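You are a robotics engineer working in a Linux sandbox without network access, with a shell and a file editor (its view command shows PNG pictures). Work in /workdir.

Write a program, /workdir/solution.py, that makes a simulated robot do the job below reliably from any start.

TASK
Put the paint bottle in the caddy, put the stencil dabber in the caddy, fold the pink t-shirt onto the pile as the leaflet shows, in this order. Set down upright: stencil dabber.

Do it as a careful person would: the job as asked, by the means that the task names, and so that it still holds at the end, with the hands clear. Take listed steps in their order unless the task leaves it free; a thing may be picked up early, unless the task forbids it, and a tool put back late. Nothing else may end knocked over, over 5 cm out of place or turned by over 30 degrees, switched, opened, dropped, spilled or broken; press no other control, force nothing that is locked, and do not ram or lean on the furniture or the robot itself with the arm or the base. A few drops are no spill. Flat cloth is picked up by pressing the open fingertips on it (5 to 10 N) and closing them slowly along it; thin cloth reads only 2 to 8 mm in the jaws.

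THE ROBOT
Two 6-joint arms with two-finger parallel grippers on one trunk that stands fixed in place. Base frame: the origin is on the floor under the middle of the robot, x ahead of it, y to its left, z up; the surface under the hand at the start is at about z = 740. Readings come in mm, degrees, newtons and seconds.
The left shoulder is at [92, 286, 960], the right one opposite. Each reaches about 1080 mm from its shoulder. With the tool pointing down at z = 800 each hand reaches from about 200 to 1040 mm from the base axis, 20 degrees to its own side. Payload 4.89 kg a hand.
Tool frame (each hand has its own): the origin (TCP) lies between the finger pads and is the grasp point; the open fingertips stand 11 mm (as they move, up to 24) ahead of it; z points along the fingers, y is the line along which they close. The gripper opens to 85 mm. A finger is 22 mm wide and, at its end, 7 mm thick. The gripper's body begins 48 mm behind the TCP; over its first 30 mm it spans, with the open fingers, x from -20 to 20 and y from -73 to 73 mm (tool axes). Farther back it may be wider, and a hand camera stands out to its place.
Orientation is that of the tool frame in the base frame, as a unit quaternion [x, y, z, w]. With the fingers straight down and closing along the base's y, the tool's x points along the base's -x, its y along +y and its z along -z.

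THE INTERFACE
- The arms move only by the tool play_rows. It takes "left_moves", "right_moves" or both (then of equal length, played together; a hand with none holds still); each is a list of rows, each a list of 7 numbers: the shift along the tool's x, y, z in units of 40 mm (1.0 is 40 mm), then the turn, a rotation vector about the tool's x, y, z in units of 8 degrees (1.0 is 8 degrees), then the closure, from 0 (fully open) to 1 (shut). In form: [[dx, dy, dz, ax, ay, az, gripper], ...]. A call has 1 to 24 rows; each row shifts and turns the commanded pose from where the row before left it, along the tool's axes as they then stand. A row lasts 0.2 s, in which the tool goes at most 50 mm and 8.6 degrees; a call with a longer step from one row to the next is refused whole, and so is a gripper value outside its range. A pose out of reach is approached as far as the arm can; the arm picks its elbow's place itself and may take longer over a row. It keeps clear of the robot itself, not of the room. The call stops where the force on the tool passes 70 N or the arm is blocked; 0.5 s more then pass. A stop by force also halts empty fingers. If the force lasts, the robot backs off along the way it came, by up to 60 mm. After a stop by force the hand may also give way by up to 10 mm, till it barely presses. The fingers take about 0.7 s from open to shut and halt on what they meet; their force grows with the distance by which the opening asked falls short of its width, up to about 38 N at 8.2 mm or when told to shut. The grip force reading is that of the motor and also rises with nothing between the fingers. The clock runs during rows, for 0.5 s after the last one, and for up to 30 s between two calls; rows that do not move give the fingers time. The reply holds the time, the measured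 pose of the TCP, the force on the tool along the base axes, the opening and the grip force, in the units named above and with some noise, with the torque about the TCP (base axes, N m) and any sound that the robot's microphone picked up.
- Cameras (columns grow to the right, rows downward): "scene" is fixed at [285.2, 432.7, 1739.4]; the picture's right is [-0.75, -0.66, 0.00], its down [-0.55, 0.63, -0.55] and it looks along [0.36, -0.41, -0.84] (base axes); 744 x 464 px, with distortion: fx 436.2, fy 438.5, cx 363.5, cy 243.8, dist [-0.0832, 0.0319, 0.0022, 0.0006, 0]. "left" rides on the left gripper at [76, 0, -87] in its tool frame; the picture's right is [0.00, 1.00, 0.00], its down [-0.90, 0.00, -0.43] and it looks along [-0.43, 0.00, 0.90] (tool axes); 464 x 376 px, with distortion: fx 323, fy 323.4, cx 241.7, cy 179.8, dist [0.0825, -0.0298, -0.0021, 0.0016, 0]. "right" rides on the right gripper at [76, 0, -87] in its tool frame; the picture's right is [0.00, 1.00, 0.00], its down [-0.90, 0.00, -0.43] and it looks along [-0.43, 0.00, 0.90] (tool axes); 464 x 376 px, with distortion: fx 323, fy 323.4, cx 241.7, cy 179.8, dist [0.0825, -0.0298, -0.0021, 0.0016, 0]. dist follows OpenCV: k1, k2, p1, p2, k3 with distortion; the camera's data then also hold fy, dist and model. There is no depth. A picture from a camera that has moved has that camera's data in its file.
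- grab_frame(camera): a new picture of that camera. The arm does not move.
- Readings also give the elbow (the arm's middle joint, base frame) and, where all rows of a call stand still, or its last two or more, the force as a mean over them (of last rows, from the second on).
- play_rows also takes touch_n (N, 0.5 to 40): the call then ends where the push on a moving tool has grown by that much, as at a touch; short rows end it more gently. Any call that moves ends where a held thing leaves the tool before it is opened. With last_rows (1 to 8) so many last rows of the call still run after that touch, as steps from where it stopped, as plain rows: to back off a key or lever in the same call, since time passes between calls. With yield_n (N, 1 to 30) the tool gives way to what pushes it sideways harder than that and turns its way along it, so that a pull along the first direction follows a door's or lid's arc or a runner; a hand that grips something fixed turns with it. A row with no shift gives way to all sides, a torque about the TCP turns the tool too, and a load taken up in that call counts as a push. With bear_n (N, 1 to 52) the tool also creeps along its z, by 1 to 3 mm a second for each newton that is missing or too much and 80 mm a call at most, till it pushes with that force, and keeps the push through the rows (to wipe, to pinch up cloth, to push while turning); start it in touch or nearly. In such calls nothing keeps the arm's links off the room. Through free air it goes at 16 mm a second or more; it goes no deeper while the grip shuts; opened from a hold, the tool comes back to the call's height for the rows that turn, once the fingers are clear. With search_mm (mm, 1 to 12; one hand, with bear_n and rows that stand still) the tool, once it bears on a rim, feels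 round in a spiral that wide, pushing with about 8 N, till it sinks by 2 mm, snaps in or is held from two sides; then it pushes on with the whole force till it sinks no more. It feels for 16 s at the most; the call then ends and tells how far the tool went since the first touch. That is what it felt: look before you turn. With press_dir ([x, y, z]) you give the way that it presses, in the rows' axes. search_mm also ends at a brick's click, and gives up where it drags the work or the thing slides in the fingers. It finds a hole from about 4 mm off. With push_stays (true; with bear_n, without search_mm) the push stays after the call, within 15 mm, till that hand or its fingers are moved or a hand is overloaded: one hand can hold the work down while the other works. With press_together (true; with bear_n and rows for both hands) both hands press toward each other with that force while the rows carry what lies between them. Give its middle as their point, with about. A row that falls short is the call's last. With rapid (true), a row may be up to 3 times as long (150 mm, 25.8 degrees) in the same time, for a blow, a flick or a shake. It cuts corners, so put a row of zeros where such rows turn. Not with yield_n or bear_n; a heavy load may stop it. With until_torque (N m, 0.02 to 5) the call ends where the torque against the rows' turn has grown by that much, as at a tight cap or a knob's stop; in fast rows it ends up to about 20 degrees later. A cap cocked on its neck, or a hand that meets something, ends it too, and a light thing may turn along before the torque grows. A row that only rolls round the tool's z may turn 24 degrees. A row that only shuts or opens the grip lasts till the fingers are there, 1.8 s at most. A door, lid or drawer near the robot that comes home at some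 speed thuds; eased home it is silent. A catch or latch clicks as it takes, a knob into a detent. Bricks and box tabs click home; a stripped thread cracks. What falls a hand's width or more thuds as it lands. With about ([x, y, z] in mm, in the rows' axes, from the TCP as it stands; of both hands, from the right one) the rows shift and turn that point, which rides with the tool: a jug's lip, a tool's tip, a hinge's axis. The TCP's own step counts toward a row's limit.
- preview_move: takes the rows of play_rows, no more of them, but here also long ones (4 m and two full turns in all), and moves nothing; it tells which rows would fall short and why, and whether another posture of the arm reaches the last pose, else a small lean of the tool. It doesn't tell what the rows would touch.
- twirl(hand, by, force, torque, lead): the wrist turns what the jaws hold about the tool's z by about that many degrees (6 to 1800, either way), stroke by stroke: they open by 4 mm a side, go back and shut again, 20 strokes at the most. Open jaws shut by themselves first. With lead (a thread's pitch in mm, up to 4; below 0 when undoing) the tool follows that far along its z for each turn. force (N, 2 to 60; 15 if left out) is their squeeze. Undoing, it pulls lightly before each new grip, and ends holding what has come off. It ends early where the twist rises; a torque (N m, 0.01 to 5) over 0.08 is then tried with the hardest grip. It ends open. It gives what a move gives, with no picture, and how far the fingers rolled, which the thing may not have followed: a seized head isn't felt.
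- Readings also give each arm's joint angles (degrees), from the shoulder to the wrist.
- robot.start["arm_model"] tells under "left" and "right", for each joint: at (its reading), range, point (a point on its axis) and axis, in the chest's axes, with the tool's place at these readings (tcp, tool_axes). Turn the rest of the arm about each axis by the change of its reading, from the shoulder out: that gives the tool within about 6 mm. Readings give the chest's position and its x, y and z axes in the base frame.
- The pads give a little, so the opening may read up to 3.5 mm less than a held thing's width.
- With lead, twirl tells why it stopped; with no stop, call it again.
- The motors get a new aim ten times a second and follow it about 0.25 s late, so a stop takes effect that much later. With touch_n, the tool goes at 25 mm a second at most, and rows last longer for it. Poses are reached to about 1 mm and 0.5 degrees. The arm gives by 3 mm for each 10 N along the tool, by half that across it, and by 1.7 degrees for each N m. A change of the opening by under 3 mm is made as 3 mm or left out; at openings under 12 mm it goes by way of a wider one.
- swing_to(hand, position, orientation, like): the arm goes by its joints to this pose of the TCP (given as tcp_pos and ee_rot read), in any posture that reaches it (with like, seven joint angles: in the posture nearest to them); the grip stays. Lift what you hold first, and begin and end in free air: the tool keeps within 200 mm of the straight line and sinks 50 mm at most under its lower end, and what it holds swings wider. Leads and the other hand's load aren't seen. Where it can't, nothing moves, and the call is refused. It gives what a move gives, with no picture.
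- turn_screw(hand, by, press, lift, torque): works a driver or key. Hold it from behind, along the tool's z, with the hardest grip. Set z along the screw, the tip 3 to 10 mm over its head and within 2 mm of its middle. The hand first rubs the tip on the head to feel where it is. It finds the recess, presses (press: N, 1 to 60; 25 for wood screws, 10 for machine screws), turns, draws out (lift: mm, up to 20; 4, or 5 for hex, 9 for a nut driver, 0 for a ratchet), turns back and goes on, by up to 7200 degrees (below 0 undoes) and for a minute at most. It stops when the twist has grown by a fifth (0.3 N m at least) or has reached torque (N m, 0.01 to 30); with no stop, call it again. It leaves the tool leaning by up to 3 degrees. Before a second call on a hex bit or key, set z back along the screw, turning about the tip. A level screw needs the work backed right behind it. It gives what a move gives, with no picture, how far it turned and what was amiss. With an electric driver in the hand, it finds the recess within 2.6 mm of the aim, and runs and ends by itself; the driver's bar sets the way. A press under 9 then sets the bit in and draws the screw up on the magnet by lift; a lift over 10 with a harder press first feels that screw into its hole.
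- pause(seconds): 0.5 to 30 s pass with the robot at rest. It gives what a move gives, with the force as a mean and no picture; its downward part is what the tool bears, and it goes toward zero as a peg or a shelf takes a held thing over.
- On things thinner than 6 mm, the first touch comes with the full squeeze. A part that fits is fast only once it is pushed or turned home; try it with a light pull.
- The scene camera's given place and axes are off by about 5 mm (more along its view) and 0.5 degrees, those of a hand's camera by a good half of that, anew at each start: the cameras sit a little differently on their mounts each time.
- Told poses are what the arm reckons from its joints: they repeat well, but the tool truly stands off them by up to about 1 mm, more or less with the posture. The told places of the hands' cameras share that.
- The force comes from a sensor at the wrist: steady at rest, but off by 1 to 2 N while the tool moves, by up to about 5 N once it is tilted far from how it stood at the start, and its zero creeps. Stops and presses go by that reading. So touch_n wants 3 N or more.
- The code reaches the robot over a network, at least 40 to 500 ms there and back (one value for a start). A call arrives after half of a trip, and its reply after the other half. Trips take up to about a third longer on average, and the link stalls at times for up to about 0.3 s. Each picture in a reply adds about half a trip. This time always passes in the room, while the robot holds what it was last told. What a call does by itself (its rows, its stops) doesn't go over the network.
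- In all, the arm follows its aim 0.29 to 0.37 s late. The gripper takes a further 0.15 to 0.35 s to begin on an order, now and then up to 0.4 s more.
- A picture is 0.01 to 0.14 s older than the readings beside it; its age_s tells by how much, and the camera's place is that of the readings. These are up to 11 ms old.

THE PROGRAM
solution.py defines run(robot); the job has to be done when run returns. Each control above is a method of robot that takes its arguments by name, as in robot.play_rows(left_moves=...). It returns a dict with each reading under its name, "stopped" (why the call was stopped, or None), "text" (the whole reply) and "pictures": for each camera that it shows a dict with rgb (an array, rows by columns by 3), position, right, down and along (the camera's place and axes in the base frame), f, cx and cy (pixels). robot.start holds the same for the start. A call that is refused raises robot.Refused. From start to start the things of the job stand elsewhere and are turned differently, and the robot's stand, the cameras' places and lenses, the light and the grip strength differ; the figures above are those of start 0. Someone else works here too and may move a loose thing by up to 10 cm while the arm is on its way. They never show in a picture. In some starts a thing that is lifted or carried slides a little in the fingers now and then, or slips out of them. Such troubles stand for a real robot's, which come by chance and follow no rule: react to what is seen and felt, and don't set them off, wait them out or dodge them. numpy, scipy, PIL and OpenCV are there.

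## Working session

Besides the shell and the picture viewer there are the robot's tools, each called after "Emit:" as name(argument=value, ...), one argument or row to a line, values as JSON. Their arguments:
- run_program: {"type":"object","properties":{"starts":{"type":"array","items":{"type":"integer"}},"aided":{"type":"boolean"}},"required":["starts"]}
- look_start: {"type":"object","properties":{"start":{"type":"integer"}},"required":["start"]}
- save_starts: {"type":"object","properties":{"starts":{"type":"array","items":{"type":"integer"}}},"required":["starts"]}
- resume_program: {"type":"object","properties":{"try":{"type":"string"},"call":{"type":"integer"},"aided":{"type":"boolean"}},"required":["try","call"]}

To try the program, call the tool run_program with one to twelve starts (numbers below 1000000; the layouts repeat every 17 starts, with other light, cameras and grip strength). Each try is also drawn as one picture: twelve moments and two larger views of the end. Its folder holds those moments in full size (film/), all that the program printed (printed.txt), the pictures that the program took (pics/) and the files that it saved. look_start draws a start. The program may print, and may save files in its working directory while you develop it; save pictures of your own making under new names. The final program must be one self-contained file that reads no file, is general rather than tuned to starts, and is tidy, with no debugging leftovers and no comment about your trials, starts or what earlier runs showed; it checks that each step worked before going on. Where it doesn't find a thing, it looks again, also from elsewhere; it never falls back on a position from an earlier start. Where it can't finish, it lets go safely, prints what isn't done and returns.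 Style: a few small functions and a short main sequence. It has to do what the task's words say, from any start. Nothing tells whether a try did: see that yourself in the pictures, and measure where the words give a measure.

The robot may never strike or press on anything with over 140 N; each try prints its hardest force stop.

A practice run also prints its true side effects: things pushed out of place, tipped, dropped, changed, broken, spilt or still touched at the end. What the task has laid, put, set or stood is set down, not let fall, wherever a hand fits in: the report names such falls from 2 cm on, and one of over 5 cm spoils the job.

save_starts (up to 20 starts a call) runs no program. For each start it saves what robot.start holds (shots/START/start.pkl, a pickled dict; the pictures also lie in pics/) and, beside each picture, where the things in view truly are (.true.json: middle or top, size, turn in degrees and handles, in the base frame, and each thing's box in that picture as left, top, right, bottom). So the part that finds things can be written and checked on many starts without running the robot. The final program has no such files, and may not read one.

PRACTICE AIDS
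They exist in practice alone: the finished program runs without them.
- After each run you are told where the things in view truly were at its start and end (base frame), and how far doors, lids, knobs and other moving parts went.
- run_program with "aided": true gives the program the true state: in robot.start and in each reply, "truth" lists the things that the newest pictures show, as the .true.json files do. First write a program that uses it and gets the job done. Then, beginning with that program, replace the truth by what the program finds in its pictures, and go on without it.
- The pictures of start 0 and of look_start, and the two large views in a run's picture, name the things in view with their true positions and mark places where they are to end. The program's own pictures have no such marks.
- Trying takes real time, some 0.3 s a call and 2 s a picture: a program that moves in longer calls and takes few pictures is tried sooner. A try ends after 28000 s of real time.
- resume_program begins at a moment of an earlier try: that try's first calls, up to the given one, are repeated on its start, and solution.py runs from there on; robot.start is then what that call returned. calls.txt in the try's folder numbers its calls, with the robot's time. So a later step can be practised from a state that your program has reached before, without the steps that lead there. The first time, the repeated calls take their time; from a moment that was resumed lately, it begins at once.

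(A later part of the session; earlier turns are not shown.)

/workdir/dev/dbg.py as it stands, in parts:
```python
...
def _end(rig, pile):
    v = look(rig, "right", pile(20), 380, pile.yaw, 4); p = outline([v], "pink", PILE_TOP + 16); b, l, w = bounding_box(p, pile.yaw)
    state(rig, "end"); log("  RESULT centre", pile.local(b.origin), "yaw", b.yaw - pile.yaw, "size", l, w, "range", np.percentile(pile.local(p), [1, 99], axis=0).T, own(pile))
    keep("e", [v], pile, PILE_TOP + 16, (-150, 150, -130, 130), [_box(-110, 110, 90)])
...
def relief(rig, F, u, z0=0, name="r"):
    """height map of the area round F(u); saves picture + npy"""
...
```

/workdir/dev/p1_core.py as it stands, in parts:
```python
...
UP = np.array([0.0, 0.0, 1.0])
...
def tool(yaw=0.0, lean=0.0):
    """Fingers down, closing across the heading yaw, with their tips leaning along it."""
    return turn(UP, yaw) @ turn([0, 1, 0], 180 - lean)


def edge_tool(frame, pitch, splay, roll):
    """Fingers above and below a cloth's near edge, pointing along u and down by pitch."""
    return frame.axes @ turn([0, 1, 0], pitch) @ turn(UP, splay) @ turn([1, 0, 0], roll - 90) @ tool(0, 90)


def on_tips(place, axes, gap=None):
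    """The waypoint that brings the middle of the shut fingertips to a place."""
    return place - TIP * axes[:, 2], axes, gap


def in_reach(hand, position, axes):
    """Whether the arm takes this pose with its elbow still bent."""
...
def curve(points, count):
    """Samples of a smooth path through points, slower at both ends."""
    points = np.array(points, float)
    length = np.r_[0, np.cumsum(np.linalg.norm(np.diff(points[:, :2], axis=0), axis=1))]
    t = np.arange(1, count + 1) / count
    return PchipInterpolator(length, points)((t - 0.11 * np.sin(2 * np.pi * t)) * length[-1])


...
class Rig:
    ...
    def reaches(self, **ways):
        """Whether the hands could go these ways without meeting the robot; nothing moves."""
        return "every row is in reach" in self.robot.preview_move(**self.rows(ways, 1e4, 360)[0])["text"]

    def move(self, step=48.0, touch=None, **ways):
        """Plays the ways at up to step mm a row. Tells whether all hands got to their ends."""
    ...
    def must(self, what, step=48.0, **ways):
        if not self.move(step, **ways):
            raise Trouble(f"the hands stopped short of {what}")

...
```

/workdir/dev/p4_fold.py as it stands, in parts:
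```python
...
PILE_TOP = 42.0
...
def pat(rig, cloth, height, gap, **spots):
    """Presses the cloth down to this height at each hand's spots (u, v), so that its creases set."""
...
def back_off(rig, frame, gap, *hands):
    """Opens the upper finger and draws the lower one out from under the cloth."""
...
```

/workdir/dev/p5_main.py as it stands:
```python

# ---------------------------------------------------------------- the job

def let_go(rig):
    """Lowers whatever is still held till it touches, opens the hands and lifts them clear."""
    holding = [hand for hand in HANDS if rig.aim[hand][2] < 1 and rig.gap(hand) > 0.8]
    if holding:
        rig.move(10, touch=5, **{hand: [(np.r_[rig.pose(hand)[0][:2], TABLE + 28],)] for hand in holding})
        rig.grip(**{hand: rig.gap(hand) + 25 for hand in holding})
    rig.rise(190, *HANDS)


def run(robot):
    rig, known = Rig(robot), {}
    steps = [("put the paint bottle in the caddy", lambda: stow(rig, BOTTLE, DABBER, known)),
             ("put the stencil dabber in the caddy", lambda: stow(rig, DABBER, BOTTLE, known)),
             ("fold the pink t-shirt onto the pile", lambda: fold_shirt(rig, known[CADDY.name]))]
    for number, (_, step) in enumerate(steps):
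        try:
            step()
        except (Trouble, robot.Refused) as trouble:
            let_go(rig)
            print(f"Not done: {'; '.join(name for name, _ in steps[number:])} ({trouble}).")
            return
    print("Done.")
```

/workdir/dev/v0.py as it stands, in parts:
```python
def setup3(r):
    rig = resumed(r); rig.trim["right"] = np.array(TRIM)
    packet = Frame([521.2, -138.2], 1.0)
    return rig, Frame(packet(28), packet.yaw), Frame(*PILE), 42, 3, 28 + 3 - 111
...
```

```bash
cd /workdir/dev; cat p4_fold.py
```

```text
# ---------------------------------------------------------------- the shirt

def mirrored(half):
    half = np.array(half, float)
    return np.vstack([half, half[-2::-1] * [1, -1]])


# Outlines as (u, v): the spread shirt from the middle of its hem, a folded one from its middle.
SHIRT = mirrored([(0, 167), (263, 167), (249, 206), (338, 261), (409, 140), (440, 66), (451, 54), (438, 28), (435, 0)])
FOLDED = mirrored([(-107, 70), (-99, 82), (-56, 86), (82, 90), (89, 88), (98, 59), (109, 48), (100, 25), (98, 0)])
PINCHES = {"left": (34, 155), "right": (337, 248)}  # the hem's corner and the sleeve's tip
PINCH_GAP = 30.0
RELEASES = {"left": 48.0, "right": -36.0}  # the v at which each pinch is let go
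HALF_WIDTH = 87.0  # before the creases are pressed
RELEASE_HEIGHT = {"left": 12.0, "right": 18.0}
HEM_OVERHANG, FOLD_OVERHANG = 23.0, 32.0
FOLDED_LENGTH, HEM_REACH = 227.0, 184.0  # from the fold to the collar's points, and to the fingers that lay the hem
PILE_TOP = 42.0
Site = namedtuple("Site", "edge obstacles")  # the frame of the table's edge, and points round the things near the shirt
WORK_Y = (-130.0, -100.0)  # where both arms reach the shirt best


def shirt_views(rig, shirt):
    rig.park("left")
    return [look(rig, "right", shirt(u), 440, shirt.yaw, tilt) for u, tilt in ((100, 10), (420, 22))]


def calibrate(rig, views, shirt):
    """Finds how the right camera sits on its mount from views of the spread shirt. Returns the shirt's frame."""
    rims = [view.rim("pink")[::4] for view in views]
    spread = np.array([3, 3, 3, 0.3, 0.3, 0.3])

    def misfit(x):
        for view in views:
            view.mount(x[3:])
        points = np.vstack([view.points(rim, 3) for view, rim in zip(views, rims) if len(rim)])
        return np.r_[np.sqrt(np.log1p((distances(Frame(x, x[2]).local(points), SHIRT) / 3) ** 2)), 1.5 * x[3:] / spread]

    best = least_squares(misfit, np.r_[shirt.origin[:2], shirt.yaw, np.zeros(6)], x_scale=np.r_[3, 3, 0.3, spread], max_nfev=25).x
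    rig.trim["right"] = best[3:]
    for view in views:
        view.mount(best[3:])
    return Frame(best, best[2])


def find_shirt(rig):
    """The frame of the spread shirt."""
    rig.park("left")
    for place in ((760, -180), (700, -420), (700, 40), (950, -180)):
        points = outline([look(rig, "right", place, 480, tilt=14)], "pink", 3)
        if len(points) < 200:
            continue
        shirt, _ = fit_outline(points, SHIRT, Frame(points.mean(0) - [200, 0, 0]), (80, 30, 8))
        views = [look(rig, "right", shirt(190, -60), 400, 90, 4), *shirt_views(rig, shirt), look(rig, "right", shirt(190, 60), 400, -90, 4)]
        shirt, share = fit_outline(outline(views, "pink", 3), SHIRT, shirt)
        if share > 0.5:
            return calibrate(rig, views, shirt)
    raise Trouble("the spread shirt was not found")


def find_edge(rig, shirt):
    """A frame on the table's near edge before the shirt, headed across the table."""
    for before in (20, 130):
        view = look(rig, "right", shirt(-before), 400, shirt.yaw, 4)
        wood, floor = morph(view.masks["wood"], cv2.MORPH_OPEN, 3), morph(view.masks["floor"], cv2.MORPH_OPEN, 9)
        rim = np.argwhere(wood & ~morph(wood, cv2.MORPH_ERODE, 3) & morph(floor, cv2.MORPH_DILATE, 7))[:, ::-1]
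        if len(rim) < 60:
            continue
        u, v = shirt.local(view.points(rim, 0)).T
        lines = [(slope, at) for slope in np.arange(-0.2, 0.2, 0.005) for at in np.arange(-200, 40, 2)]
        slope, at = max(lines, key=lambda line: np.count_nonzero(np.abs(u - line[0] * v - line[1]) < 2))
        near = np.abs(u - slope * v - at) < 4
        if near.sum() > 60 and np.ptp(v[near]) > 150:
            slope, at = np.polyfit(v[near], u[near], 1)
            return Frame(shirt(at), shirt.yaw - np.degrees(np.arctan(slope)))
    raise Trouble("the table's edge was not found")


def border(frame, u, v):
    """Points all round a rectangle with these half sides."""
    return np.array([frame(*place) for t in np.linspace(-1, 1, 11) for k in (1, -1) for place in ((t * u, k * v), (k * u, t * v))])


def overhang(hem, edge):
    return -edge.local(hem)[0]


def fingertips(place, axes, gap=None):
    """The waypoint that brings the lowest corner of the fingertips to a place."""
    return on_tips(place + 11 * np.clip(axes[2, 0] * 10, -1, 1) * axes[:, 0], axes, gap)


def press(rig, spots, gap, depth):
    """Sets the fingertips on the cloth with about 7 N. Each hand's spot is a place on the table and the tool's axes."""
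    rig.rise(150, *spots)
    rig.must("the shirt", **{hand: [fingertips(place + z * UP, axes, gap) for z in (130, 16)] for hand, (place, axes) in spots.items()})
    idle = {hand: rig.push(hand) for hand in spots}
    rig.must("the shirt", 7, **{hand: [fingertips(place - depth * UP, axes)] for hand, (place, axes) in spots.items()})
    deeper = {hand: np.clip(0.3 * (7 - rig.push(hand) + idle[hand]), -2, 2) for hand in spots}
    if max(np.abs(list(deeper.values()))) > 0.6:
        rig.move(**{hand: [(rig.aim[hand][0] - deeper[hand] * UP,)] for hand in spots})


def reaching(hand, places, yaw):
    """Fingers down and headed along yaw, leaning away from the shoulder as little as reaches all the places."""
    across = turn(UP, heading(places[-1] - SHOULDER[hand]))[:, 1]
    leans = [turn(across, -lean) @ tool(yaw) for lean in range(0, 45, 3)]
    return next((axes for axes in leans if all(in_reach(hand, *on_tips(place, axes)[:2]) for place in places)), leans[-1])


def slide(rig, cloth, goal, spots, depth):
    """Presses on the cloth at each hand's spot (u, v) and slides it to the goal."""
    tools = {hand: reaching(hand, [cloth(*spot, 130), goal(*spot, 30)], cloth.yaw) for hand, spot in spots.items()}
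    press(rig, {hand: (cloth(*spot), tools[hand]) for hand, spot in spots.items()}, SHUT, depth)
    ends = {hand: rig.aim[hand][0] + goal(*spot) - cloth(*spot) for hand, spot in spots.items()}
    rig.move(12, **{hand: [(end, turn(UP, goal.yaw - cloth.yaw) @ tools[hand]), (), (end + 26 * UP,)] for hand, end in ends.items()})
    rig.rise(190, *HANDS)


def clear_goal(cloth, shift, yaw, polygon, obstacles):
    """The cloth's frame after this shift and turn, or after as much of it as the obstacles leave room for."""
    way = [Frame(cloth() + k * shift, cloth.yaw + k * (yaw - cloth.yaw)) for k in np.linspace(0, 1, 13)]
    room = np.array([distances(frame.local(obstacles), polygon).min() for frame in way])
    return way[np.argmin(np.r_[room > min(20, room[0] - 5), False]) - 1]


def arrange(rig, cloth, see, depth, site, wanted):
    """Slides the cloth square before the robot, with its near end so far over the edge. Returns its frame and outline."""
    edge, obstacles = site
    for _ in range(6):
        cloth, polygon = see(rig, cloth)
        hang, v = overhang(cloth(), edge), polygon[0, 1] - 13
        aside = clear_goal(cloth, (np.clip(cloth()[1], *WORK_Y) - cloth()[1]) * edge.axes[:, 1], edge.yaw, polygon, obstacles)
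        near = clear_goal(cloth, (hang - wanted) * edge.axes[:, 0], edge.yaw + np.clip(cloth.yaw - edge.yaw, -1, 1), polygon, obstacles)
        if polygon[:, 0].max() > 300 and (abs(cloth.local(aside())[1]) > 22 or abs(aside.yaw - cloth.yaw) > 2.5):
            v *= np.sign(cloth.local(aside(180))[1])
            goal, spots = aside, {"left": (max(hang, 4) + 24, v), "right": (320, v)}
        elif not -7 < cloth.local(near())[0] < 10:
            u = wanted + 26 if hang < wanted else min(polygon[:, 0].max() - 80, 230)
            goal, spots = near, {"left": (u, v), "right": (u, -v)}
        else:
            return cloth, polygon
        slide(rig, cloth, goal, spots, depth)
        cloth = goal
    raise Trouble("the shirt would not slide to the table's edge")


def pat(rig, cloth, height, gap, **spots):
    """Presses the cloth down to this height at each hand's spots (u, v), so that its creases set."""
    def dabs(hand, spot, heights):
        axes = reaching(hand, [cloth(*spot, height + 40)], cloth.yaw)
        return [fingertips(cloth(*spot, height + z), axes, gap) for z in heights]

    rig.rise(150, *spots)
    rig.must("the creases", **{hand: dabs(hand, places[0], (110, 32)) for hand, places in spots.items()})
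    rig.must("the creases", **{hand: [point for spot in places for point in dabs(hand, spot, (32, 10, 0, 0, 32))]
                               for hand, places in spots.items()})
    rig.rise(190, *spots)


def fold_arc(hand, shirt, side, release):
    """The way of one hand from its pinch over the crease to its release, leaning as little as its reach allows."""
    u, start = PINCHES[hand]
    for lean in range(0, 45, 3):
        swivel, way = 0.8 * np.clip(heading(shirt(u, side * start) - SHOULDER[hand]) - shirt.yaw, -lean, lean), []
        for k in (1 - np.cos(np.linspace(0, np.pi, 15))) / 2:
            height = 2 + 0.72 * (start - HALF_WIDTH) * max(np.sin(np.pi * k), 0) ** 0.9 + k * (RELEASE_HEIGHT[hand] - 2)
            place = shirt(u, side * (start + k * (release - start)), height)
            way.append(fingertips(place, tool(shirt.yaw + swivel * (1 - 2 * k), lean)))
        if all(in_reach(hand, *point[:2]) for point in way):
            break
    return way


def pinching(rig):
    return all(rig.gap(hand) > 0.8 for hand in HANDS)


def try_side(rig, shirt, side, widen):
    """Pinches the hem's corner and the sleeve's tip and lays them in. If one is lost, the other is laid back."""
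    arcs = {hand: fold_arc(hand, shirt, side, RELEASES[hand] + 2 * widen[hand]) for hand in HANDS}
    press(rig, {hand: (shirt(u, side * v), arcs[hand][0][1]) for hand, (u, v) in PINCHES.items()}, PINCH_GAP, 1.5)
    rig.grip(left=SHUT, right=SHUT)
    laid = pinching(rig) and rig.move(**{hand: arc[1:] for hand, arc in arcs.items()}) and pinching(rig)
    if not laid:
        reached = np.argmin([np.linalg.norm(point[0] - rig.pose("right")[0]) for point in arcs["right"]])
        rig.move(**{hand: [(point[0] + 5 * UP, point[1]) for point in arc[reached::-1]] for hand, arc in arcs.items()})
    onward = shirt.axes[:, 1] * side * (-1 if laid else 1)
    rig.move(6, **{hand: [(rig.aim[hand][0] + 10 * onward + 2 * UP, None, 26), (), ()] for hand in HANDS})
    rig.move(20, **{hand: [(rig.aim[hand][0] + 8 * onward + 30 * UP,)] for hand in HANDS})
    rig.rise(190, *HANDS)
    return laid


def see_shirt(rig, guess, folded=()):
    """The shirt's frame, fitted to what is not folded yet, and its whole outline in that frame."""
    points = outline(shirt_views(rig, guess), "pink", 5 if folded else 3)
    spread = np.all([side * guess.local(points)[:, 1] < 65 for side in (0, *folded)], axis=0)
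    if spread.sum() < 150:
        raise Trouble("the shirt is no longer in sight")
    shirt, _ = fit_outline(points[spread], SHIRT, guess, (12, 3))
    return shirt, shirt.local(points)


def extents(points, side):
    """How far the outline stands out to one side at the hem, the waist and the sleeves."""
    return np.array([np.percentile(np.r_[0, side * points[np.abs(points[:, 0] - u) < 40, 1]], 80) for u in (60, 200, 340)])


def fold_side(rig, shirt, side, widen, folded):
    """Folds one side and its sleeve in. Returns the shirt's frame and the place of the crease."""
    for _ in range(4):
        try_side(rig, shirt, side, widen)
        shirt, points = see_shirt(rig, shirt, (*folded, side))
        if extents(points, side).max() < 125:
            return shirt, extents(points, side)
        shirt, points = see_shirt(rig, shirt, folded)
    raise Trouble("a side of the shirt would not fold in")


def see_spread(rig, guess):
    return see_shirt(rig, guess)[0], SHIRT


def see_folded(views, guess, height):
    """The frame at the middle of the near end of the folded cloth, and the rectangle round it."""
    points = outline(views, "pink", height)
    if len(points) < 150:
        raise Trouble("the shirt is no longer in sight")
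    box, length, width = bounding_box(points, guess.yaw)
    return Frame(box(-length / 2), box.yaw), mirrored([(0, width / 2), (length, width / 2), (length, 0)])


def see_strip(rig, guess):
    return see_folded(shirt_views(rig, guess), guess, 6)


def see_packet(rig, guess):
    rig.park("left")
    return see_folded([look(rig, "right", guess(140), 400, guess.yaw, 8)], guess, 14)


def press_sides(rig, guess):
    """Sets both long creases and flattens the sleeves' tips."""
    strip, polygon = see_strip(rig, guess)
    along, v = np.linspace(70, 385, 10), polygon[0, 1] - 9
    pat(rig, strip, 2, SHUT, left=[(u, v) for u in along[:6]], right=[(u, -v) for u in along[:6]])
    rig.park("left")
    pat(rig, strip, 3, SHUT, right=[(u, -v) for u in along[6:]] + [(340, -50), (345, 0), (345, 36)] + [(u, v) for u in along[:5:-1]])
    return strip


def scoop(place, axes, gap):
    """The waypoint that brings the tip of the lower finger to a place."""
    upward = axes[:, 1] * np.sign(axes[2, 1])
    return on_tips(place + gap / 2 * upward + 13 * (gap / OPEN) ** 2.5 * axes[:, 2], axes, gap)


def edge_tools(brink, spots, pitch, splay):
    turns = {"right": (splay, 0), "left": (np.clip(splay - 20, -25, -10), 180)}
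    return {hand: edge_tool(brink, pitch, *turns[hand]) for hand in spots}


def take_end(rig, brink, spots, hang):
    """Takes the overhanging end of the cloth by its faces, at each hand's v. Returns the pitch and splay used."""
    above = {hand: [on_tips(brink(30, spots[hand] * 1.5, 170), axes, OPEN)] for hand, axes in edge_tools(brink, spots, 75, 0).items()}
    rig.rise(190, *spots)
    rig.must("the table's edge", **above)
    for pitch, splay in [(pitch, splay) for pitch in range(42, 70, 4) for splay in (3, 10, -4, -11)]:
        tools, low = edge_tools(brink, spots, pitch, splay), max(-32, 21 - OPEN * np.cos(np.radians(pitch)))

        def ways(*steps):
            return {hand: [scoop(brink(u, spots[hand], z), tools[hand], gap) for u, z, gap in steps] for hand in spots}

        over, behind, under = (-hang - 16, 70, OPEN), (-hang - 16, low, OPEN), (-6, low, OPEN)
        closing = (-6, 3, 44), (-4, 6, 12)
        if rig.reaches(**ways(over, behind, (-hang - 28, low - 8, OPEN), (-6, low - 8, OPEN), under, *closing)):
            if rig.move(**ways(over, behind)) and rig.move(12, **ways(under)):
                rig.move(5, **ways(*closing))
                rig.grip(**dict.fromkeys(spots, SHUT))
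                return pitch, splay
            rig.move(**ways(over))
    raise Trouble("the shirt's end is out of reach")


def back_off(rig, frame, gap, *hands):
    """Opens the upper finger and draws the lower one out from under the cloth."""
    ways = {}
    for hand in hands:
        position, axes, _ = rig.aim[hand]
        opened = position + axes[:, 1] * np.sign(axes[:, 1] @ (frame.axes[:, 0] + UP)) * (gap - rig.gap(hand)) / 2
        ways[hand] = [(opened, None, gap), (), (), (opened - 36 * frame.axes[:, 0],)]
    rig.move(8, **ways)
    rig.rise(190, *hands)


def fold_hem(rig, strip, site):
    """Takes the hem at the table's edge, draws the shirt near and lays the hem just short of the collar."""
    for _ in range(3):
        strip, polygon = arrange(rig, strip, see_strip, 0, site, HEM_OVERHANG)
        hang, v = overhang(strip(), site.edge), polygon[0, 1] - 28
        brink, spots = Frame(strip(hang), strip.yaw), {"left": v, "right": -v}
        pitch, splay = take_end(rig, brink, spots, hang)
        if pinching(rig):
            break
        back_off(rig, brink, 40, *HANDS)
    else:
        raise Trouble("the hem could not be taken")
    return lay_hem(rig, brink, spots, pitch, splay)


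def lay_hem(rig, brink, spots, pitch, splay):
    """Lifts the held hem, which draws the shirt near, and swings it taut round the fold onto the collar."""
    def ways(count, *points):
        return {hand: [on_tips(brink(u, v, z), edge_tools(brink, spots, tilt, splay)[hand]) for u, z, tilt in curve(points, count)]
                for hand, v in spots.items()}

    apex = (0, 270, 80)
    rig.must("the lift", **ways(12, (-4, 6, pitch), (-2, 100, max(pitch, 66)), apex))
    rig.move(right=[(), ()])
    u, v = brink.local(outline([View(rig, "right")], "pink", 4)).T
    fold = np.percentile(np.r_[0, u[(np.abs(v) < 80) & (u > 190)]], 98) - FOLDED_LENGTH
    if fold < -35 or not pinching(rig):
        raise Trouble("the hem could not be lifted")
    for last in range(140, 85, -5):
        arc = [(15, 215, 88), (70, 172, 108), (128, 134, 125), (168, 76, 135), (HEM_REACH, 21, 140)]
        laying = ways(22, apex, *[(fold + u, z, min(tilt, last)) for u, z, tilt in arc])
        if rig.reaches(**{hand: way[3::3] + [(way[-1][0] + brink.axes @ [40, 0, 20],)] for hand, way in laying.items()}):
            break
    rig.must("the collar", **laying)
    back_off(rig, Frame(brink(), brink.yaw + 180), 30, *HANDS)
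    return Frame(brink(fold), brink.yaw)


def press_fold(rig, guess):
    """Sets the crease across the shirt."""
    packet, polygon = see_packet(rig, guess)
    v = polygon[0, 1] - 24
    pat(rig, packet, 5, 24, left=[(12, v), (12, v - 16)], right=[(12, 16 - v), (12, -v)])
    return packet


def find_pile(rig, last=None):
    """The frame of the pile's top shirt, headed toward its collar."""
    for place in ([last.origin] if last else []) + [(720, -560), (720, -780), (560, -520), (900, -560), (720, -340)]:
        points = outline([look(rig, "right", place, 450, tilt=6)], "green", PILE_TOP - 8)
        if len(points) > 100:
            pile = bounding_box(points, 0)[0]
            points = outline([look(rig, "right", pile(20), 360, pile.yaw, 4)], "green", PILE_TOP - 8)
        if len(points) > 300:
            pile, share = fit_outline(points, FOLDED, bounding_box(points, 0)[0], (8, 3))
            if share > 0.6:
                return pile
    raise Trouble("the pile was not found")


def turn_over(rig, packet, site, pile):
    """Takes the folded shirt by its fold and turns it over onto the pile. Returns the pile's frame."""
    for _ in range(3):
        packet, polygon = arrange(rig, packet, see_packet, -4, site, FOLD_OVERHANG)
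        pile, hang = find_pile(rig, pile), overhang(packet(), site.edge)
        brink = Frame(packet(hang), packet.yaw)
        pitch, splay = take_end(rig, brink, {"right": 0}, hang)
        if rig.gap("right") > 2.5:
            break
        back_off(rig, brink, 50, "right")
    else:
        raise Trouble("the folded shirt could not be taken")
    lay_on_pile(rig, brink, pile, pitch, splay, hang + 3 - polygon[:, 0].max() / 2)
    return pile


def lay_on_pile(rig, brink, pile, pitch, splay, end):
    """Lets the held shirt hang, turns it round and draws it over the pile till the fingers are at this u."""
    def way(frame, count, roll, *points):
        return [on_tips(frame(u, 0, z), edge_tool(frame, tilt, -splay if roll else splay, roll)) for u, z, tilt in curve(points, count)]

    rig.must("the lift", right=way(brink, 12, 0, (-4, 6, pitch), (25, 110, max(pitch, 65)), (90, 215, 85), (120, 290, 90)))
    top = next((tilt for tilt in range(80, 40, -5) if in_reach("right", *way(pile, 1, 180, (0, 0, 0), (140, 290, tilt))[0][:2])), 40)
    behind = way(pile, 1, 180, (0, 0, 0), (140, 290, top))[0]
    rig.must("the pile", 30, right=[((rig.aim["right"][0] + behind[0]) / 2 + 12 * UP, tool()), behind])
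    for last in range(40, 80, 5):
        laying = way(pile, 22, 180, (140, 290, top), (135, 217, top), (70, 207, max(last, min(top, 75))), (0, 167, max(last, 62)),
                     (-45, 107, max(last, 50)), (end + 18, 72, last + 4), (end, 56, last))
        if rig.reaches(right=laying + [(laying[-1][0] - 36 * pile.axes[:, 0],)]):
            break
    rig.must("the pile", right=laying)
    back_off(rig, pile, 36, "right")


def check_on_pile(rig, pile):
    points = outline([look(rig, "right", pile(20), 380, pile.yaw, 4)], "pink", PILE_TOP + 16)
    if len(points) < 200:
        raise Trouble("the shirt is not on the pile")
    off = np.abs(np.r_[np.percentile(pile.local(points), [1, 99], axis=0)] - [[-110, -90], [110, 90]]).max()
    if off > 20:
        raise Trouble(f"the shirt lies {off:.0f} mm off the pile's edges")


def fold_shirt(rig, caddy):
    shirt = find_shirt(rig)
    edge, pile = find_edge(rig, shirt), find_pile(rig)
    site = Site(edge, np.vstack([border(caddy, 70, 45), border(pile, 115, 95)]))
    shirt, _ = arrange(rig, shirt, see_spread, 1.5, site, 0)
    shirt, crease = fold_side(rig, shirt, -1, dict.fromkeys(HANDS, 0), ())
    widen = np.clip(0.6 * (HALF_WIDTH - crease), -8, 8)
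    shirt, _ = fold_side(rig, shirt, 1, {"left": widen[0], "right": widen[2]}, (-1,))
    packet = fold_hem(rig, press_sides(rig, shirt), site)
    pile = turn_over(rig, press_fold(rig, packet), site, pile)
    check_on_pile(rig, pile)
```

```bash
cd /workdir/dev; cat dbg.py; echo ------; cat v0.py; echo ------; cat v1.py; echo -----; cat S; cat L; cat film.py; cat build.py; cat sub.py; ls ../runs | tail -20
```

```text
# ======== dev wrapper
import time, pickle, builtins
_t0 = time.time(); _truth = {}; _views = []; _n = [0]
def log(*a):
    open("log.txt", "a").write(" ".join(str(np.round(x, 1).tolist()) if isinstance(x, (np.ndarray, float, np.floating)) else str(x) for x in a) + "\n")
def _wrap(name, after=None, before=None):
    f = globals()[name]
    def g(*a, **k):
        if before: before(*a, **k)
        r = f(*a, **k)
        if after: after(r, *a, **k)
        return r
    globals()[name] = g
class _Robot:
    def __init__(s, r): s.r = r; s.start = r.start; s.Refused = r.Refused; s.n = 0
    def __getattr__(s, name):
        def call(**k):
            r = getattr(s.r, name)(**k)
            if name != "preview_move" or 1: s.n += 1
            for t in r.get("truth", []):
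                if "centre" in t and (t["name"] not in _truth or "green" not in t["name"] or t["centre"][2] > 765): _truth[t["name"]] = t
            if name == "grab_frame": s.pic = r["pictures"][k["camera"]]
            if name == "play_rows" and (r["stopped"] or "short" in r["text"]) and "as much as was asked" not in r["text"]:
                log("  !! call", s.n, r["stopped"], [l for l in r["text"].splitlines() if not l.startswith(("clock", "left_", "right_", "chest")) and "joints allow" not in l], np.round(r["left_tcp_pos"]).tolist(), np.round(r["right_tcp_pos"]).tolist())
            return r
        return call
_vi = View.__init__
def _init(s, rig, hand):
    _vi(s, rig, hand); s.rgb = rig.robot.pic["rgb"]; _views.append(s)
    if SAVE: _store.append(dict(rig.robot.pic, pose=rig.pose(hand), gap=rig.gap(hand), truth=list(_truth.values()), trim=rig.trim[hand], hand=hand, tag=_tag[0])); pickle.dump(_store, open("store.pkl", "wb"))
View.__init__ = _init
_store = []; _tag = [""]; SAVE = True
def state(rig, tag):
    r = rig.reply; _tag[0] = tag
    log(f"[{tag}] c{rig.robot.n} t={r['clock']:.0f} real={time.time()-_t0:.0f}", *[f"| {h[0]} {np.round(r[h+'_tcp_pos']).astype(int).tolist()} F={r[h+'_contact_force'][2]} gap={r[h+'_finger_gap']}" for h in HANDS])
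def own(F):
    t = _truth.get("pink t-shirt")
    return "" if not t else f"own {[[int(round(x)) for x in (np.array(c) - F.origin) @ F.axes] for c in t['own_corners'] + [t['neck']]]} top {t['top_z'] - TABLE:.0f}"
def keep(name, views, F, z, box, marks=()):
    U, V = np.meshgrid(np.arange(box[1], box[0], -1.), np.arange(box[3], box[2], -1.), indexing="ij")
    P = F.origin + np.dstack([U, V, np.full_like(U, z)]) @ F.axes.T
    out = np.zeros(U.shape + (3,), np.uint8); best = np.full(U.shape, 1e9)
    for v in views:
        q = (P - v.eye) @ v.axes; x, y = q[..., 0] / q[..., 2], q[..., 1] / q[..., 2]; r2 = x * x + y * y; k = v.distortion
        gg = 1 + k[0] * r2 + k[1] * r2 * r2
        px = (v.lens[0, 0] * (x * gg + 2 * k[2] * x * y + k[3] * (r2 + 2 * x * x)) + v.lens[0, 2]).astype(np.float32)
        py = (v.lens[1, 1] * (y * gg + k[2] * (r2 + 2 * y * y) + 2 * k[3] * x * y) + v.lens[1, 2]).astype(np.float32)
        d = np.where(cv2.remap((~v.hidden).astype(np.uint8), px, py, 0) > 0, np.linalg.norm(q, axis=-1), 1e9)
        im = cv2.remap(v.rgb, px, py, cv2.INTER_CUBIC); out[d < best] = im[d < best]; best = np.minimum(best, d)
    for poly in marks:
        cv2.polylines(out, [np.array([(box[3] - b, box[1] - a) for a, b in poly]).round().astype(np.int32)], True, (0, 255, 255), 1)
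    _n[0] += 1; cv2.imwrite(f"{name}{_n[0]:02d}.png", out[..., ::-1])
def _box(a, b, w): return [(a, w), (b, w), (b, -w), (a, -w)]
def _err(n, F): return np.round(F.origin[:2] - _truth[n]["centre"][:2], 1) if n in _truth else ""
_wrap("find", lambda r, rig, th, *a: log("  find", th.name, r.frame.origin[:2], r.upright, round(r.score, 2), "err", _err(th.name, r.frame)))
_wrap("pick", lambda r, rig, th, place, lean: state(rig, f"pick {th.name} {r} lean {lean}"))
_wrap("stow", lambda r, rig, th, *a: state(rig, "stowed"))
_wrap("find_shirt", lambda r, rig: (state(rig, "find_shirt"), log("  frame", r.origin[:2], r.yaw, "trim", np.round(rig.trim["right"], 2).tolist(), own(r))))
_wrap("find_edge", lambda r, rig, s: log("  edge", r.origin[:2], r.yaw))
_wrap("press", lambda r, rig, *a: state(rig, "press"))
_wrap("slide", lambda r, rig, c, g, *a: log("  slide by", c.local(g()), g.yaw - c.yaw, "to", g.origin[:2]))
_wrap("fold_arc", lambda r, h, s, side, rel: log("  arc", h, "release", rel, "lean", np.degrees(np.arccos(-r[0][1][2, 2]))))
_wrap("try_side", lambda r, rig, s, side, w: state(rig, f"side {side}  {r}"))
def _shirt(r, rig, guess, folded=()):
    log("  shirt", r[0].origin[:2], r[0].yaw, "ext", extents(r[1], 1), extents(r[1], -1), own(r[0]))
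    keep("s", _views[-2:], r[0], 5, (-40, 470, -150, 280), [_box(0, 451, 90)])
_wrap("see_shirt", _shirt)
def _cloth(r, views, guess, h):
    log("  cloth", r[0].origin[:2], r[0].yaw, "size", r[1][1, 0], 2 * r[1][0, 1], own(r[0]))
    if len(views) > 1: keep("t", views, r[0], h, (-40, 470, -120, 120), [_box(0, 451, 90)])
    else: keep("p", views, r[0], h, (-40, 260, -130, 130), [_box(0, 220, 90)])
_wrap("see_folded", _cloth)
_wrap("back_off", before=lambda rig, f, g, *h: (state(rig, "back_off"), log("  tilt", np.degrees(np.arctan2(-rig.aim[h[0]][1][2, 2], -rig.aim[h[0]][1][:, 2] @ f.axes[:, 0])))))
_wrap("pat", lambda r, rig, *a, **k: state(rig, "pat"))
_wrap("press_fold", lambda r, rig, *a: RELIEF and (rig.park("left"), relief(rig, r, 110)))
RELIEF = True
_pinching = pinching
def pinching(rig):
    log("  gaps", rig.gap("left"), rig.gap("right"), "F", rig.push("left"), rig.push("right")); return _pinching(rig)
_wrap("take_end", lambda r, rig, b, s, hang: state(rig, f"take_end {r} hang {hang:.0f}"))
_wrap("fold_hem", lambda r, rig, *a: state(rig, "hem"))
_wrap("find_pile", lambda r, rig, *a: log("  pile", r.origin[:2], r.yaw, "err", _err("folded green t-shirt", r), _truth.get("folded green t-shirt", {}).get("yaw")))
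def _end(rig, pile):
    v = look(rig, "right", pile(20), 380, pile.yaw, 4); p = outline([v], "pink", PILE_TOP + 16); b, l, w = bounding_box(p, pile.yaw)
    state(rig, "end"); log("  RESULT centre", pile.local(b.origin), "yaw", b.yaw - pile.yaw, "size", l, w, "range", np.percentile(pile.local(p), [1, 99], axis=0).T, own(pile))
    keep("e", [v], pile, PILE_TOP + 16, (-150, 150, -130, 130), [_box(-110, 110, 90)])
_wrap("turn_over", lambda r, rig, *a: (state(rig, "turned"), RELIEF and relief(rig, r, 0, 42)))
_wrap("check_on_pile", before=_end)
_run = run
def run(robot):
    global print
    def print(*a): log("PRINT", *a); builtins.print(*a)
    r = _Robot(robot)
    try:
        variant(r) if "variant" in globals() else _run(r)
    except Exception:
        import traceback; log(traceback.format_exc()); builtins.print("CRASH")

def _ortho(v, P):
    q = (P - v.eye) @ v.axes; x, y = q[..., 0] / q[..., 2], q[..., 1] / q[..., 2]; r2 = x * x + y * y; k = v.distortion
    gg = 1 + k[0] * r2 + k[1] * r2 * r2
    px = (v.lens[0, 0] * (x * gg + 2 * k[2] * x * y + k[3] * (r2 + 2 * x * x)) + v.lens[0, 2]).astype(np.float32)
    py = (v.lens[1, 1] * (y * gg + k[2] * (r2 + 2 * y * y) + 2 * k[3] * x * y) + v.lens[1, 2]).astype(np.float32)
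    return px, py
def relief(rig, F, u, z0=0, name="r"):
    """height map of the area round F(u); saves picture + npy"""
    vs = []
    for du, dv in ((0, -55), (0, 55), (-45, 0), (45, 0)):
        axes = tool(F.yaw, 4 - 25.5); eye = F(u + 25 + du, dv, z0 + 300)
        for back in range(0, 200, 10):
            a = tool(F.yaw, 4 - 25.5 + np.degrees(np.arctan(back / 290))); pos = eye - back * F.axes[:, 0] - a @ [76, 0, -87]
            if in_reach("right", pos, a): break
        rig.travel("right", pos, a); vs.append(View(rig, "right"))
    U, V = np.meshgrid(np.arange(u + 135, u - 135, -1.), np.arange(120, -120, -1.), indexing="ij")
    G = []
    for v in vs:
        g = np.log(v.rgb.astype(np.float32).mean(-1) + 5); G.append(cv2.GaussianBlur(g, (0, 0), 0.9) - cv2.GaussianBlur(g, (0, 0), 6))
    zs = np.arange(z0 - 6, z0 + 56, 1.); S = []; bl = lambda a: cv2.GaussianBlur(a, (0, 0), 5)
    for z in zs:
        P = F.origin + np.dstack([U, V, np.full_like(U, z)]) @ F.axes.T; I, M = [], []
        for v, g in zip(vs, G):
            px, py = _ortho(v, P); i = cv2.remap(g, px, py, cv2.INTER_LINEAR); I.append(i / np.sqrt(cv2.GaussianBlur(i * i, (0, 0), 3) + 2e-5)); M.append(cv2.remap((~morph(v.hidden, cv2.MORPH_DILATE, 9)).astype(np.float32), px, py, 0))
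        num = sum(bl(I[a] * I[b] * M[a] * M[b]) for a in range(4) for b in range(a)); den = sum(bl(M[a] * M[b]) for a in range(4) for b in range(a))
        S.append(num / (den + 0.2))
    H = cv2.medianBlur((zs[np.argmax(S, 0)] - z0).astype(np.float32), 5)
    P = F.origin + np.dstack([U, V, cv2.GaussianBlur(H, (0, 0), 2) + z0]) @ F.axes.T
    rgb = cv2.remap(vs[2].rgb, *_ortho(vs[2], P), cv2.INTER_CUBIC)
    col = cv2.applyColorMap(np.clip(H / 45 * 255, 0, 255).astype(np.uint8), cv2.COLORMAP_TURBO)
    for r in range(25, 270, 44):
        for c in range(40, 210, 32): cv2.putText(col, f"{H[r, c]:.0f}", (c - 8, r + 4), 0, 0.38, (0, 0, 0), 1, cv2.LINE_AA)
    _n[0] += 1; cv2.imwrite(f"{name}{_n[0]:02d}.png", np.hstack([rgb[..., ::-1], col])); np.save(f"{name}{_n[0]:02d}.npy", H)
    log("  relief", _n[0], own(F))

def resumed(r):
    rig = Rig(r); rig.aim = {h: (*rig.pose(h), rig.gap(h) if rig.gap(h) > 12 else 0.0) for h in HANDS}
    return rig
def snap(rig, cams=("scene", "left", "right")):
    _n[0] += 1
    for c in cams: cv2.imwrite(f"f{_n[0]:02d}{c[0]}.png", rig.robot.grab_frame(camera=c)["pictures"][c]["rgb"][..., ::-1])
------
def setup3(r):
    rig = resumed(r); rig.trim["right"] = np.array(TRIM)
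    packet = Frame([521.2, -138.2], 1.0)
    return rig, Frame(packet(28), packet.yaw), Frame(*PILE), 42, 3, 28 + 3 - 111
TRIM=[2.29, 0.31, -0.28, -0.05, 0.14, 0.06]; PILE=([819.7, -627.8],-20.7)
------
def variant(r):
    rig, brink, pile, pitch, splay, end = setup3(r)
    rig.travel("left", np.array([650., 130, 900]), turn(UP, -80) @ tool(0, 80) )
    mv = rig.move
    def move(step=48.0, touch=None, **ways):
        w = ways["right"]
        if len(w) < 10: ok = mv(step, touch, **ways); snap(rig); return ok
        n = 2 if len(w) < 20 else 4
        for part in np.array_split(np.arange(len(w)), n):
            ok = mv(step, touch, right=w[part[0]:part[-1] + 1]); snap(rig)
        return ok
    rig.move = move
    lay_on_pile(rig, brink, pile, pitch, splay, end)
-----
#!/bin/bash
# S run : short summary + relief montage
r=$1
for d in /workdir/runs/${r}_start*; do echo "== ${d##*start}"; grep -e "!!" -e RESULT -e "take_end" -e "side.*False" -e "pick.*False" -e "tilt" -e Error -e "Not done" $d/log.txt | sed -e 's/, /,/g' -e 's/ t=[0-9]* real=[0-9]*//' -e 's/out of reach,approached as far as the arm can//g' -e 's/ | l.*gap=\(.*\) | r.*gap=/ gaps \1 /' | cut -c1-220; grep "  cloth" $d/log.txt | tail -1 | sed 's/, /,/g'; done
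python3 /workdir/dev/mont.py /tmp/m.png 4 ${2:-0.8} $(ls /workdir/runs/${r}_start*/r[0-9]*.png)
#!/bin/bash
# L run starts... : compact fold log
r=$1; shift
for s in "$@"; do echo "== $s"; grep -v -e "  find " -e "^\[pick" -e "^\[stowed" -e "^\[press" -e "  arc" -e "^\[pat" -e "^\[side.*True" -e "^\[find_sh" -e "  frame" -e "  pile" -e "  gaps" -e "^\[end" /workdir/runs/${r}_start$s/log.txt | sed -e 's/, /,/g' -e "s/ t=[0-9]* real=[0-9]*//" -e 's/out of reach,approached as far as the arm can//g' | cut -c1-${W:-260}; done
import cv2,numpy as np,glob,sys
rows=[]
for c in sys.argv[1]:
    ims=[]
    for f in sorted(glob.glob(f'f[0-9]*{c}.png'))[:8]:
        i=cv2.imread(f)
        if c!='r':
            g=np.log(cv2.GaussianBlur(i.astype(np.float32),(0,0),1)+1); m=((g[...,2]+g[...,0]-2*g[...,1])>0.3)&(g[...,0]-g[...,1]>-0.03)
            n,l,st,ce=cv2.connectedComponentsWithStats(m.astype(np.uint8)); k=1+st[1:,4].argmax() if n>1 else 0
            h=int(max(55,0.75*max(st[k,2],st[k,3]))); i=cv2.getRectSubPix(i,(2*h,2*h),(float(st[k,0]+st[k,2]/2),float(st[k,1]+st[k,3]/2)))
        ims.append(cv2.resize(i,(250,250),interpolation=cv2.INTER_CUBIC if c!='r' else cv2.INTER_AREA))
    rows.append(np.hstack(ims))
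cv2.imwrite('/tmp/m.png',np.vstack(rows))
import sys
s="".join(open('/workdir/dev/'+n).read() for n in ('p1_core.py','p2_see.py','p3_stow.py','p4_fold.py','p5_main.py'))
for n in sys.argv[1:]: s+="\n"+open('/workdir/dev/'+n).read()
compile(s,'solution.py','exec'); open('/workdir/solution.py','w').write(s); print(len(s.splitlines()),'lines')
def sub(fn, a, b):
    s=open(fn).read(); assert s.count(a)==1, (fn, a, s.count(a)); open(fn,'w').write(s.replace(a,b))
def cut(fn, a, z, b):
    """replace from the start of a up to (not including) z"""
    s=open(fn).read(); assert s.count(a)==1, (fn, a, s.count(a)); i=s.index(a); j=s.index(z,i+1) if z else len(s); open(fn,'w').write(s[:i]+b+s[j:])
017_start2
017_start6
017_start9
018_start11
019_start12
019_start13
019_start2
019_start6
019_start8
019_start9
020_start13
021_start13
022_start6
023_start1
023_start12
023_start13
023_start2
023_start3
023_start6
024_start3
```

```bash
cd /workdir; dev/S 023 0.8; ls runs/023_start3; cat runs/023_start3/printed.txt | head -40
```

```text
== 1
[take_end (54,3) hang 20] c192 gaps 4.0 4.7
  tilt 140.2
[take_end (46,-4) hang 29] c241 gaps 85.0 4.3
  tilt 135.0
  RESULT centre [-3.9,0.5] yaw 1.9 size 234.5 177.1 range [[-119.9,112.9],[-88.9,92.1]] own [[100,60,55],[93,-32,53],[17,64,53],[26,-60,60],[102,3,43]] top 80
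  cloth [369.1,-85.3] 0.6 size 222.4 190.7 own [[206,-32,5],[205,28,4],[125,-58,15],[126,65,8],[213,-1,2]] top 29
== 12
  !! call 23 stopped in row 6 (left hand): the held thing left the tool; the commanded pose is now the measured one ['stopped in row 6 (left hand): the held thing left the tool; the commanded pose is now the measured one
  !! call 151 None ['left hand : row 2 (row 2: the arm would meet the other arm; short by 32.0 mm and 0.0 degrees)'] [591.0,-222.0,858.0] [890.0,-149.0,891.0]
  !! call 152 None ['left hand : row 1 (row 1: the arm would meet the other arm; short by 29.0 mm and 0.0 degrees)'] [591.0,-223.0,865.0] [890.0,-149.0,891.0]
[take_end (42,3) hang 21] c213 gaps 4.4 4.8
  tilt 110.4
[take_end (42,3) hang 31] c263 gaps 85.2 4.0
  tilt 139.7
  RESULT centre [2.3,-2.6] yaw -0.4 size 228.4 176.9 range [[-112.0,115.5],[-90.9,85.9]] own [[99,35,50],[106,-50,48],[13,69,59],[26,-60,59],[106,-14,51]] top 84
  cloth [518.9,-133.2] -0.3 size 222.1 186.8 own [[210,-24,5],[212,26,4],[119,-64,15],[126,59,11],[212,3,2]] top 28
== 13
[take_end (50,3) hang 23] c197 gaps 4.0 4.8
  tilt 135.0
[take_end (46,-11) hang 29] c248 gaps 85.2 4.4
  tilt 140.0
  RESULT centre [0.0,0.7] yaw -2.4 size 232.7 175.3 range [[-116.1,116.4],[-86.0,88.1]] own [[110,42,48],[94,-46,53],[13,53,51],[14,-65,60],[101,-3,45]] top 78
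  cloth [418.7,-132.3] 0.1 size 221.6 186.7 own [[216,-41,4],[207,26,5],[119,-52,15],[120,58,12],[210,-8,2]] top 31
== 2
[take_end (42,3) hang 19] c178 gaps 3.6 4.3
  tilt 120.0
[take_end (42,3) hang 30] c224 gaps 85.3 4.7
  tilt 140.2
  RESULT centre [0.4,2.6] yaw 0.7 size 238.3 180.6 range [[-118.7,119.2],[-88.5,91.8]] own [[104,39,57],[99,-36,65],[22,52,65],[20,-56,66],[105,-17,54]] top 85
  cloth [469.1,-135.0] 0.4 size 220.7 191.1 own [[206,-27,4],[207,29,4],[116,-63,16],[121,54,11],[211,0,2]] top 32
== 3
[take_end (42,3) hang 21] c176 gaps 4.3 4.1
  tilt 110.0
[take_end (42,3) hang 28] c225 gaps 85.3 5.9
  tilt 140.2
  RESULT centre [-1.7,-2.9] yaw -0.7 size 230.4 175.1 range [[-116.8,112.9],[-89.1,84.8]] own [[110,61,60],[93,-28,57],[7,59,58],[11,-57,62],[99,2,45]] top 81
  cloth [521.2,-138.2] 1.0 size 221.8 190.0 own [[210,-47,5],[204,29,5],[114,-61,14],[113,62,10],[210,-4,2]] top 30
== 6
[take_end (54,3) hang 21] c199 gaps 4.4 3.7
  tilt 140.2
[take_end (46,-11) hang 30] c248 gaps 85.1 4.4
  tilt 139.9
  RESULT centre [-3.0,2.1] yaw 2.0 size 235.3 174.0 range [[-119.5,114.9],[-85.0,88.8]] own [[100,34,49],[99,-43,54],[16,62,52],[25,-57,59],[107,2,72]] top 81
  cloth [368.8,-132.4] -0.5 size 223.4 190.4 own [[211,-32,5],[209,28,4],[127,-54,14],[125,64,10],[211,-2,2]] top 28
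calls.txt
e14.png
film
film.png
log.txt
p09.png
p11.png
p12.png
pics
printed.txt
r10.npy
r10.png
r13.npy
r13.png
s01.png
s02.png
s03.png
s04.png
s05.png
solution.py
store.pkl
t06.png
t07.png
t08.png
Done.
```

View /tmp/m.png

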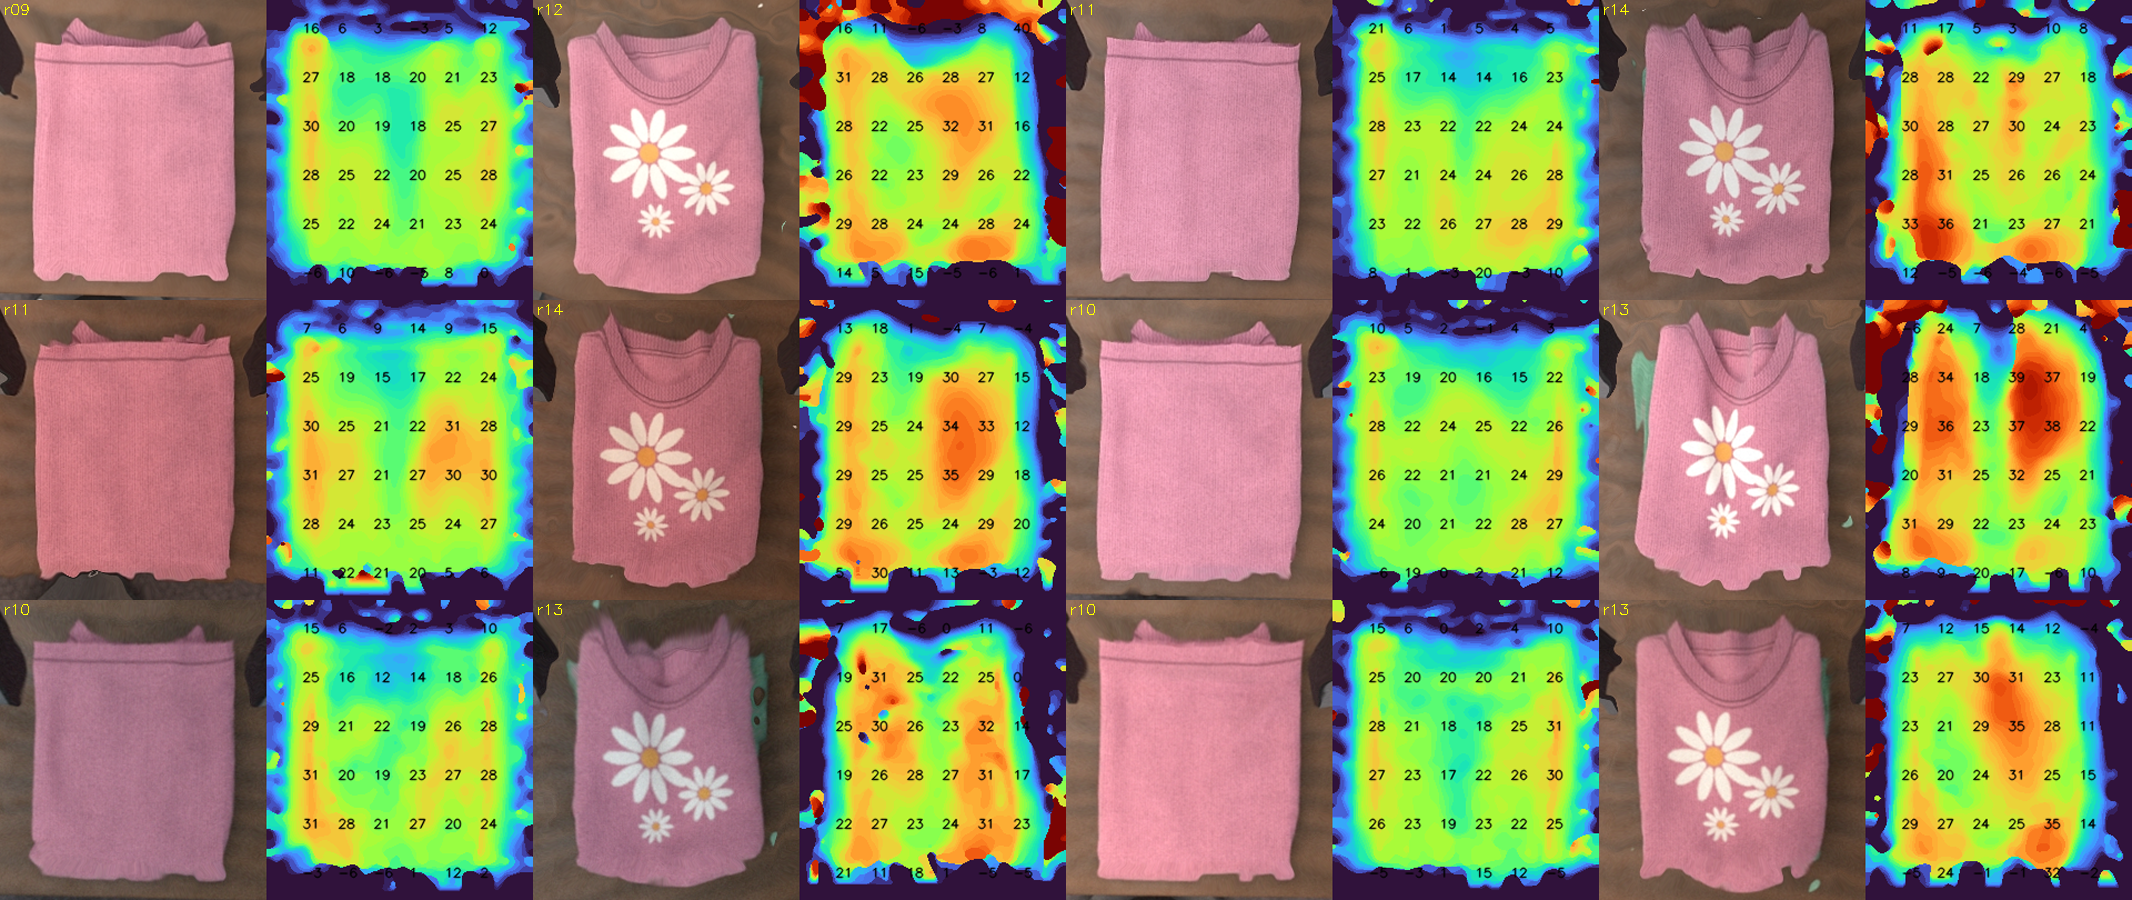

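```bash
cd /workdir/dev; cat > v1.py <<'EOF'
def lay2(rig, brink, pile, pitch, splay, end, over):
    def way(frame, count, roll, *points):
        return [on_tips(frame(u, 0, z), edge_tool(frame, tilt, -splay if roll else splay, roll)) for u, z, tilt in curve(points, count)]

    rig.must("the lift", right=way(brink, 12, 0, (-4, 6, pitch), (25, 110, max(pitch, 65)), (90, 215, 85), (120, 290, 90)))
    top = next((tilt for tilt in range(80, 40, -5) if in_reach("right", *way(pile, 1, 180, (0, 0, 0), (140, 290, tilt))[0][:2])), 40)
    behind = way(pile, 1, 180, (0, 0, 0), (140, 290, top))[0]
    rig.must("the pile", 30, right=[((rig.aim["right"][0] + behind[0]) / 2 + 12 * UP, tool()), behind])
    for last in range(40, 80, 5):
        laying = way(pile, 22, 180, (140, 290, top), (135, 217, top), (70, 207, max(last, min(top, 75))), (0, 167, max(last, 62)),
                     (-45, 107, max(last, 50)), (end + 18, 72, last + 4), (end, 56, last))
        if rig.reaches(right=laying + [(laying[-1][0] - 36 * pile.axes[:, 0],)]):
            break
    rig.must("the pile", right=laying)
    if over:
        rig.move(4, right=[(rig.aim["right"][0] + over * pile.axes[:, 0],), ()])
    back_off(rig, pile, 36, "right")

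def variant(r):
    rig, brink, pile, pitch, splay, end = setup3(r)
    lay2(rig, brink, pile, pitch, splay, end - 4, 14)
    relief(rig, pile, 0, 42); _end(rig, pile)
    rows = (55, 15, -25, -62, -96)
    pat(rig, pile, PILE_TOP + 5, 40, right=[(u, 0) for u in rows[1:]] + [(u, 52) for u in rows[::-1]] + [(u, -52) for u in rows])
    relief(rig, pile, 0, 42); _end(rig, pile)
EOF
python3 build.py dbg.py v0.py v1.py
```

```text
1057 lines
```

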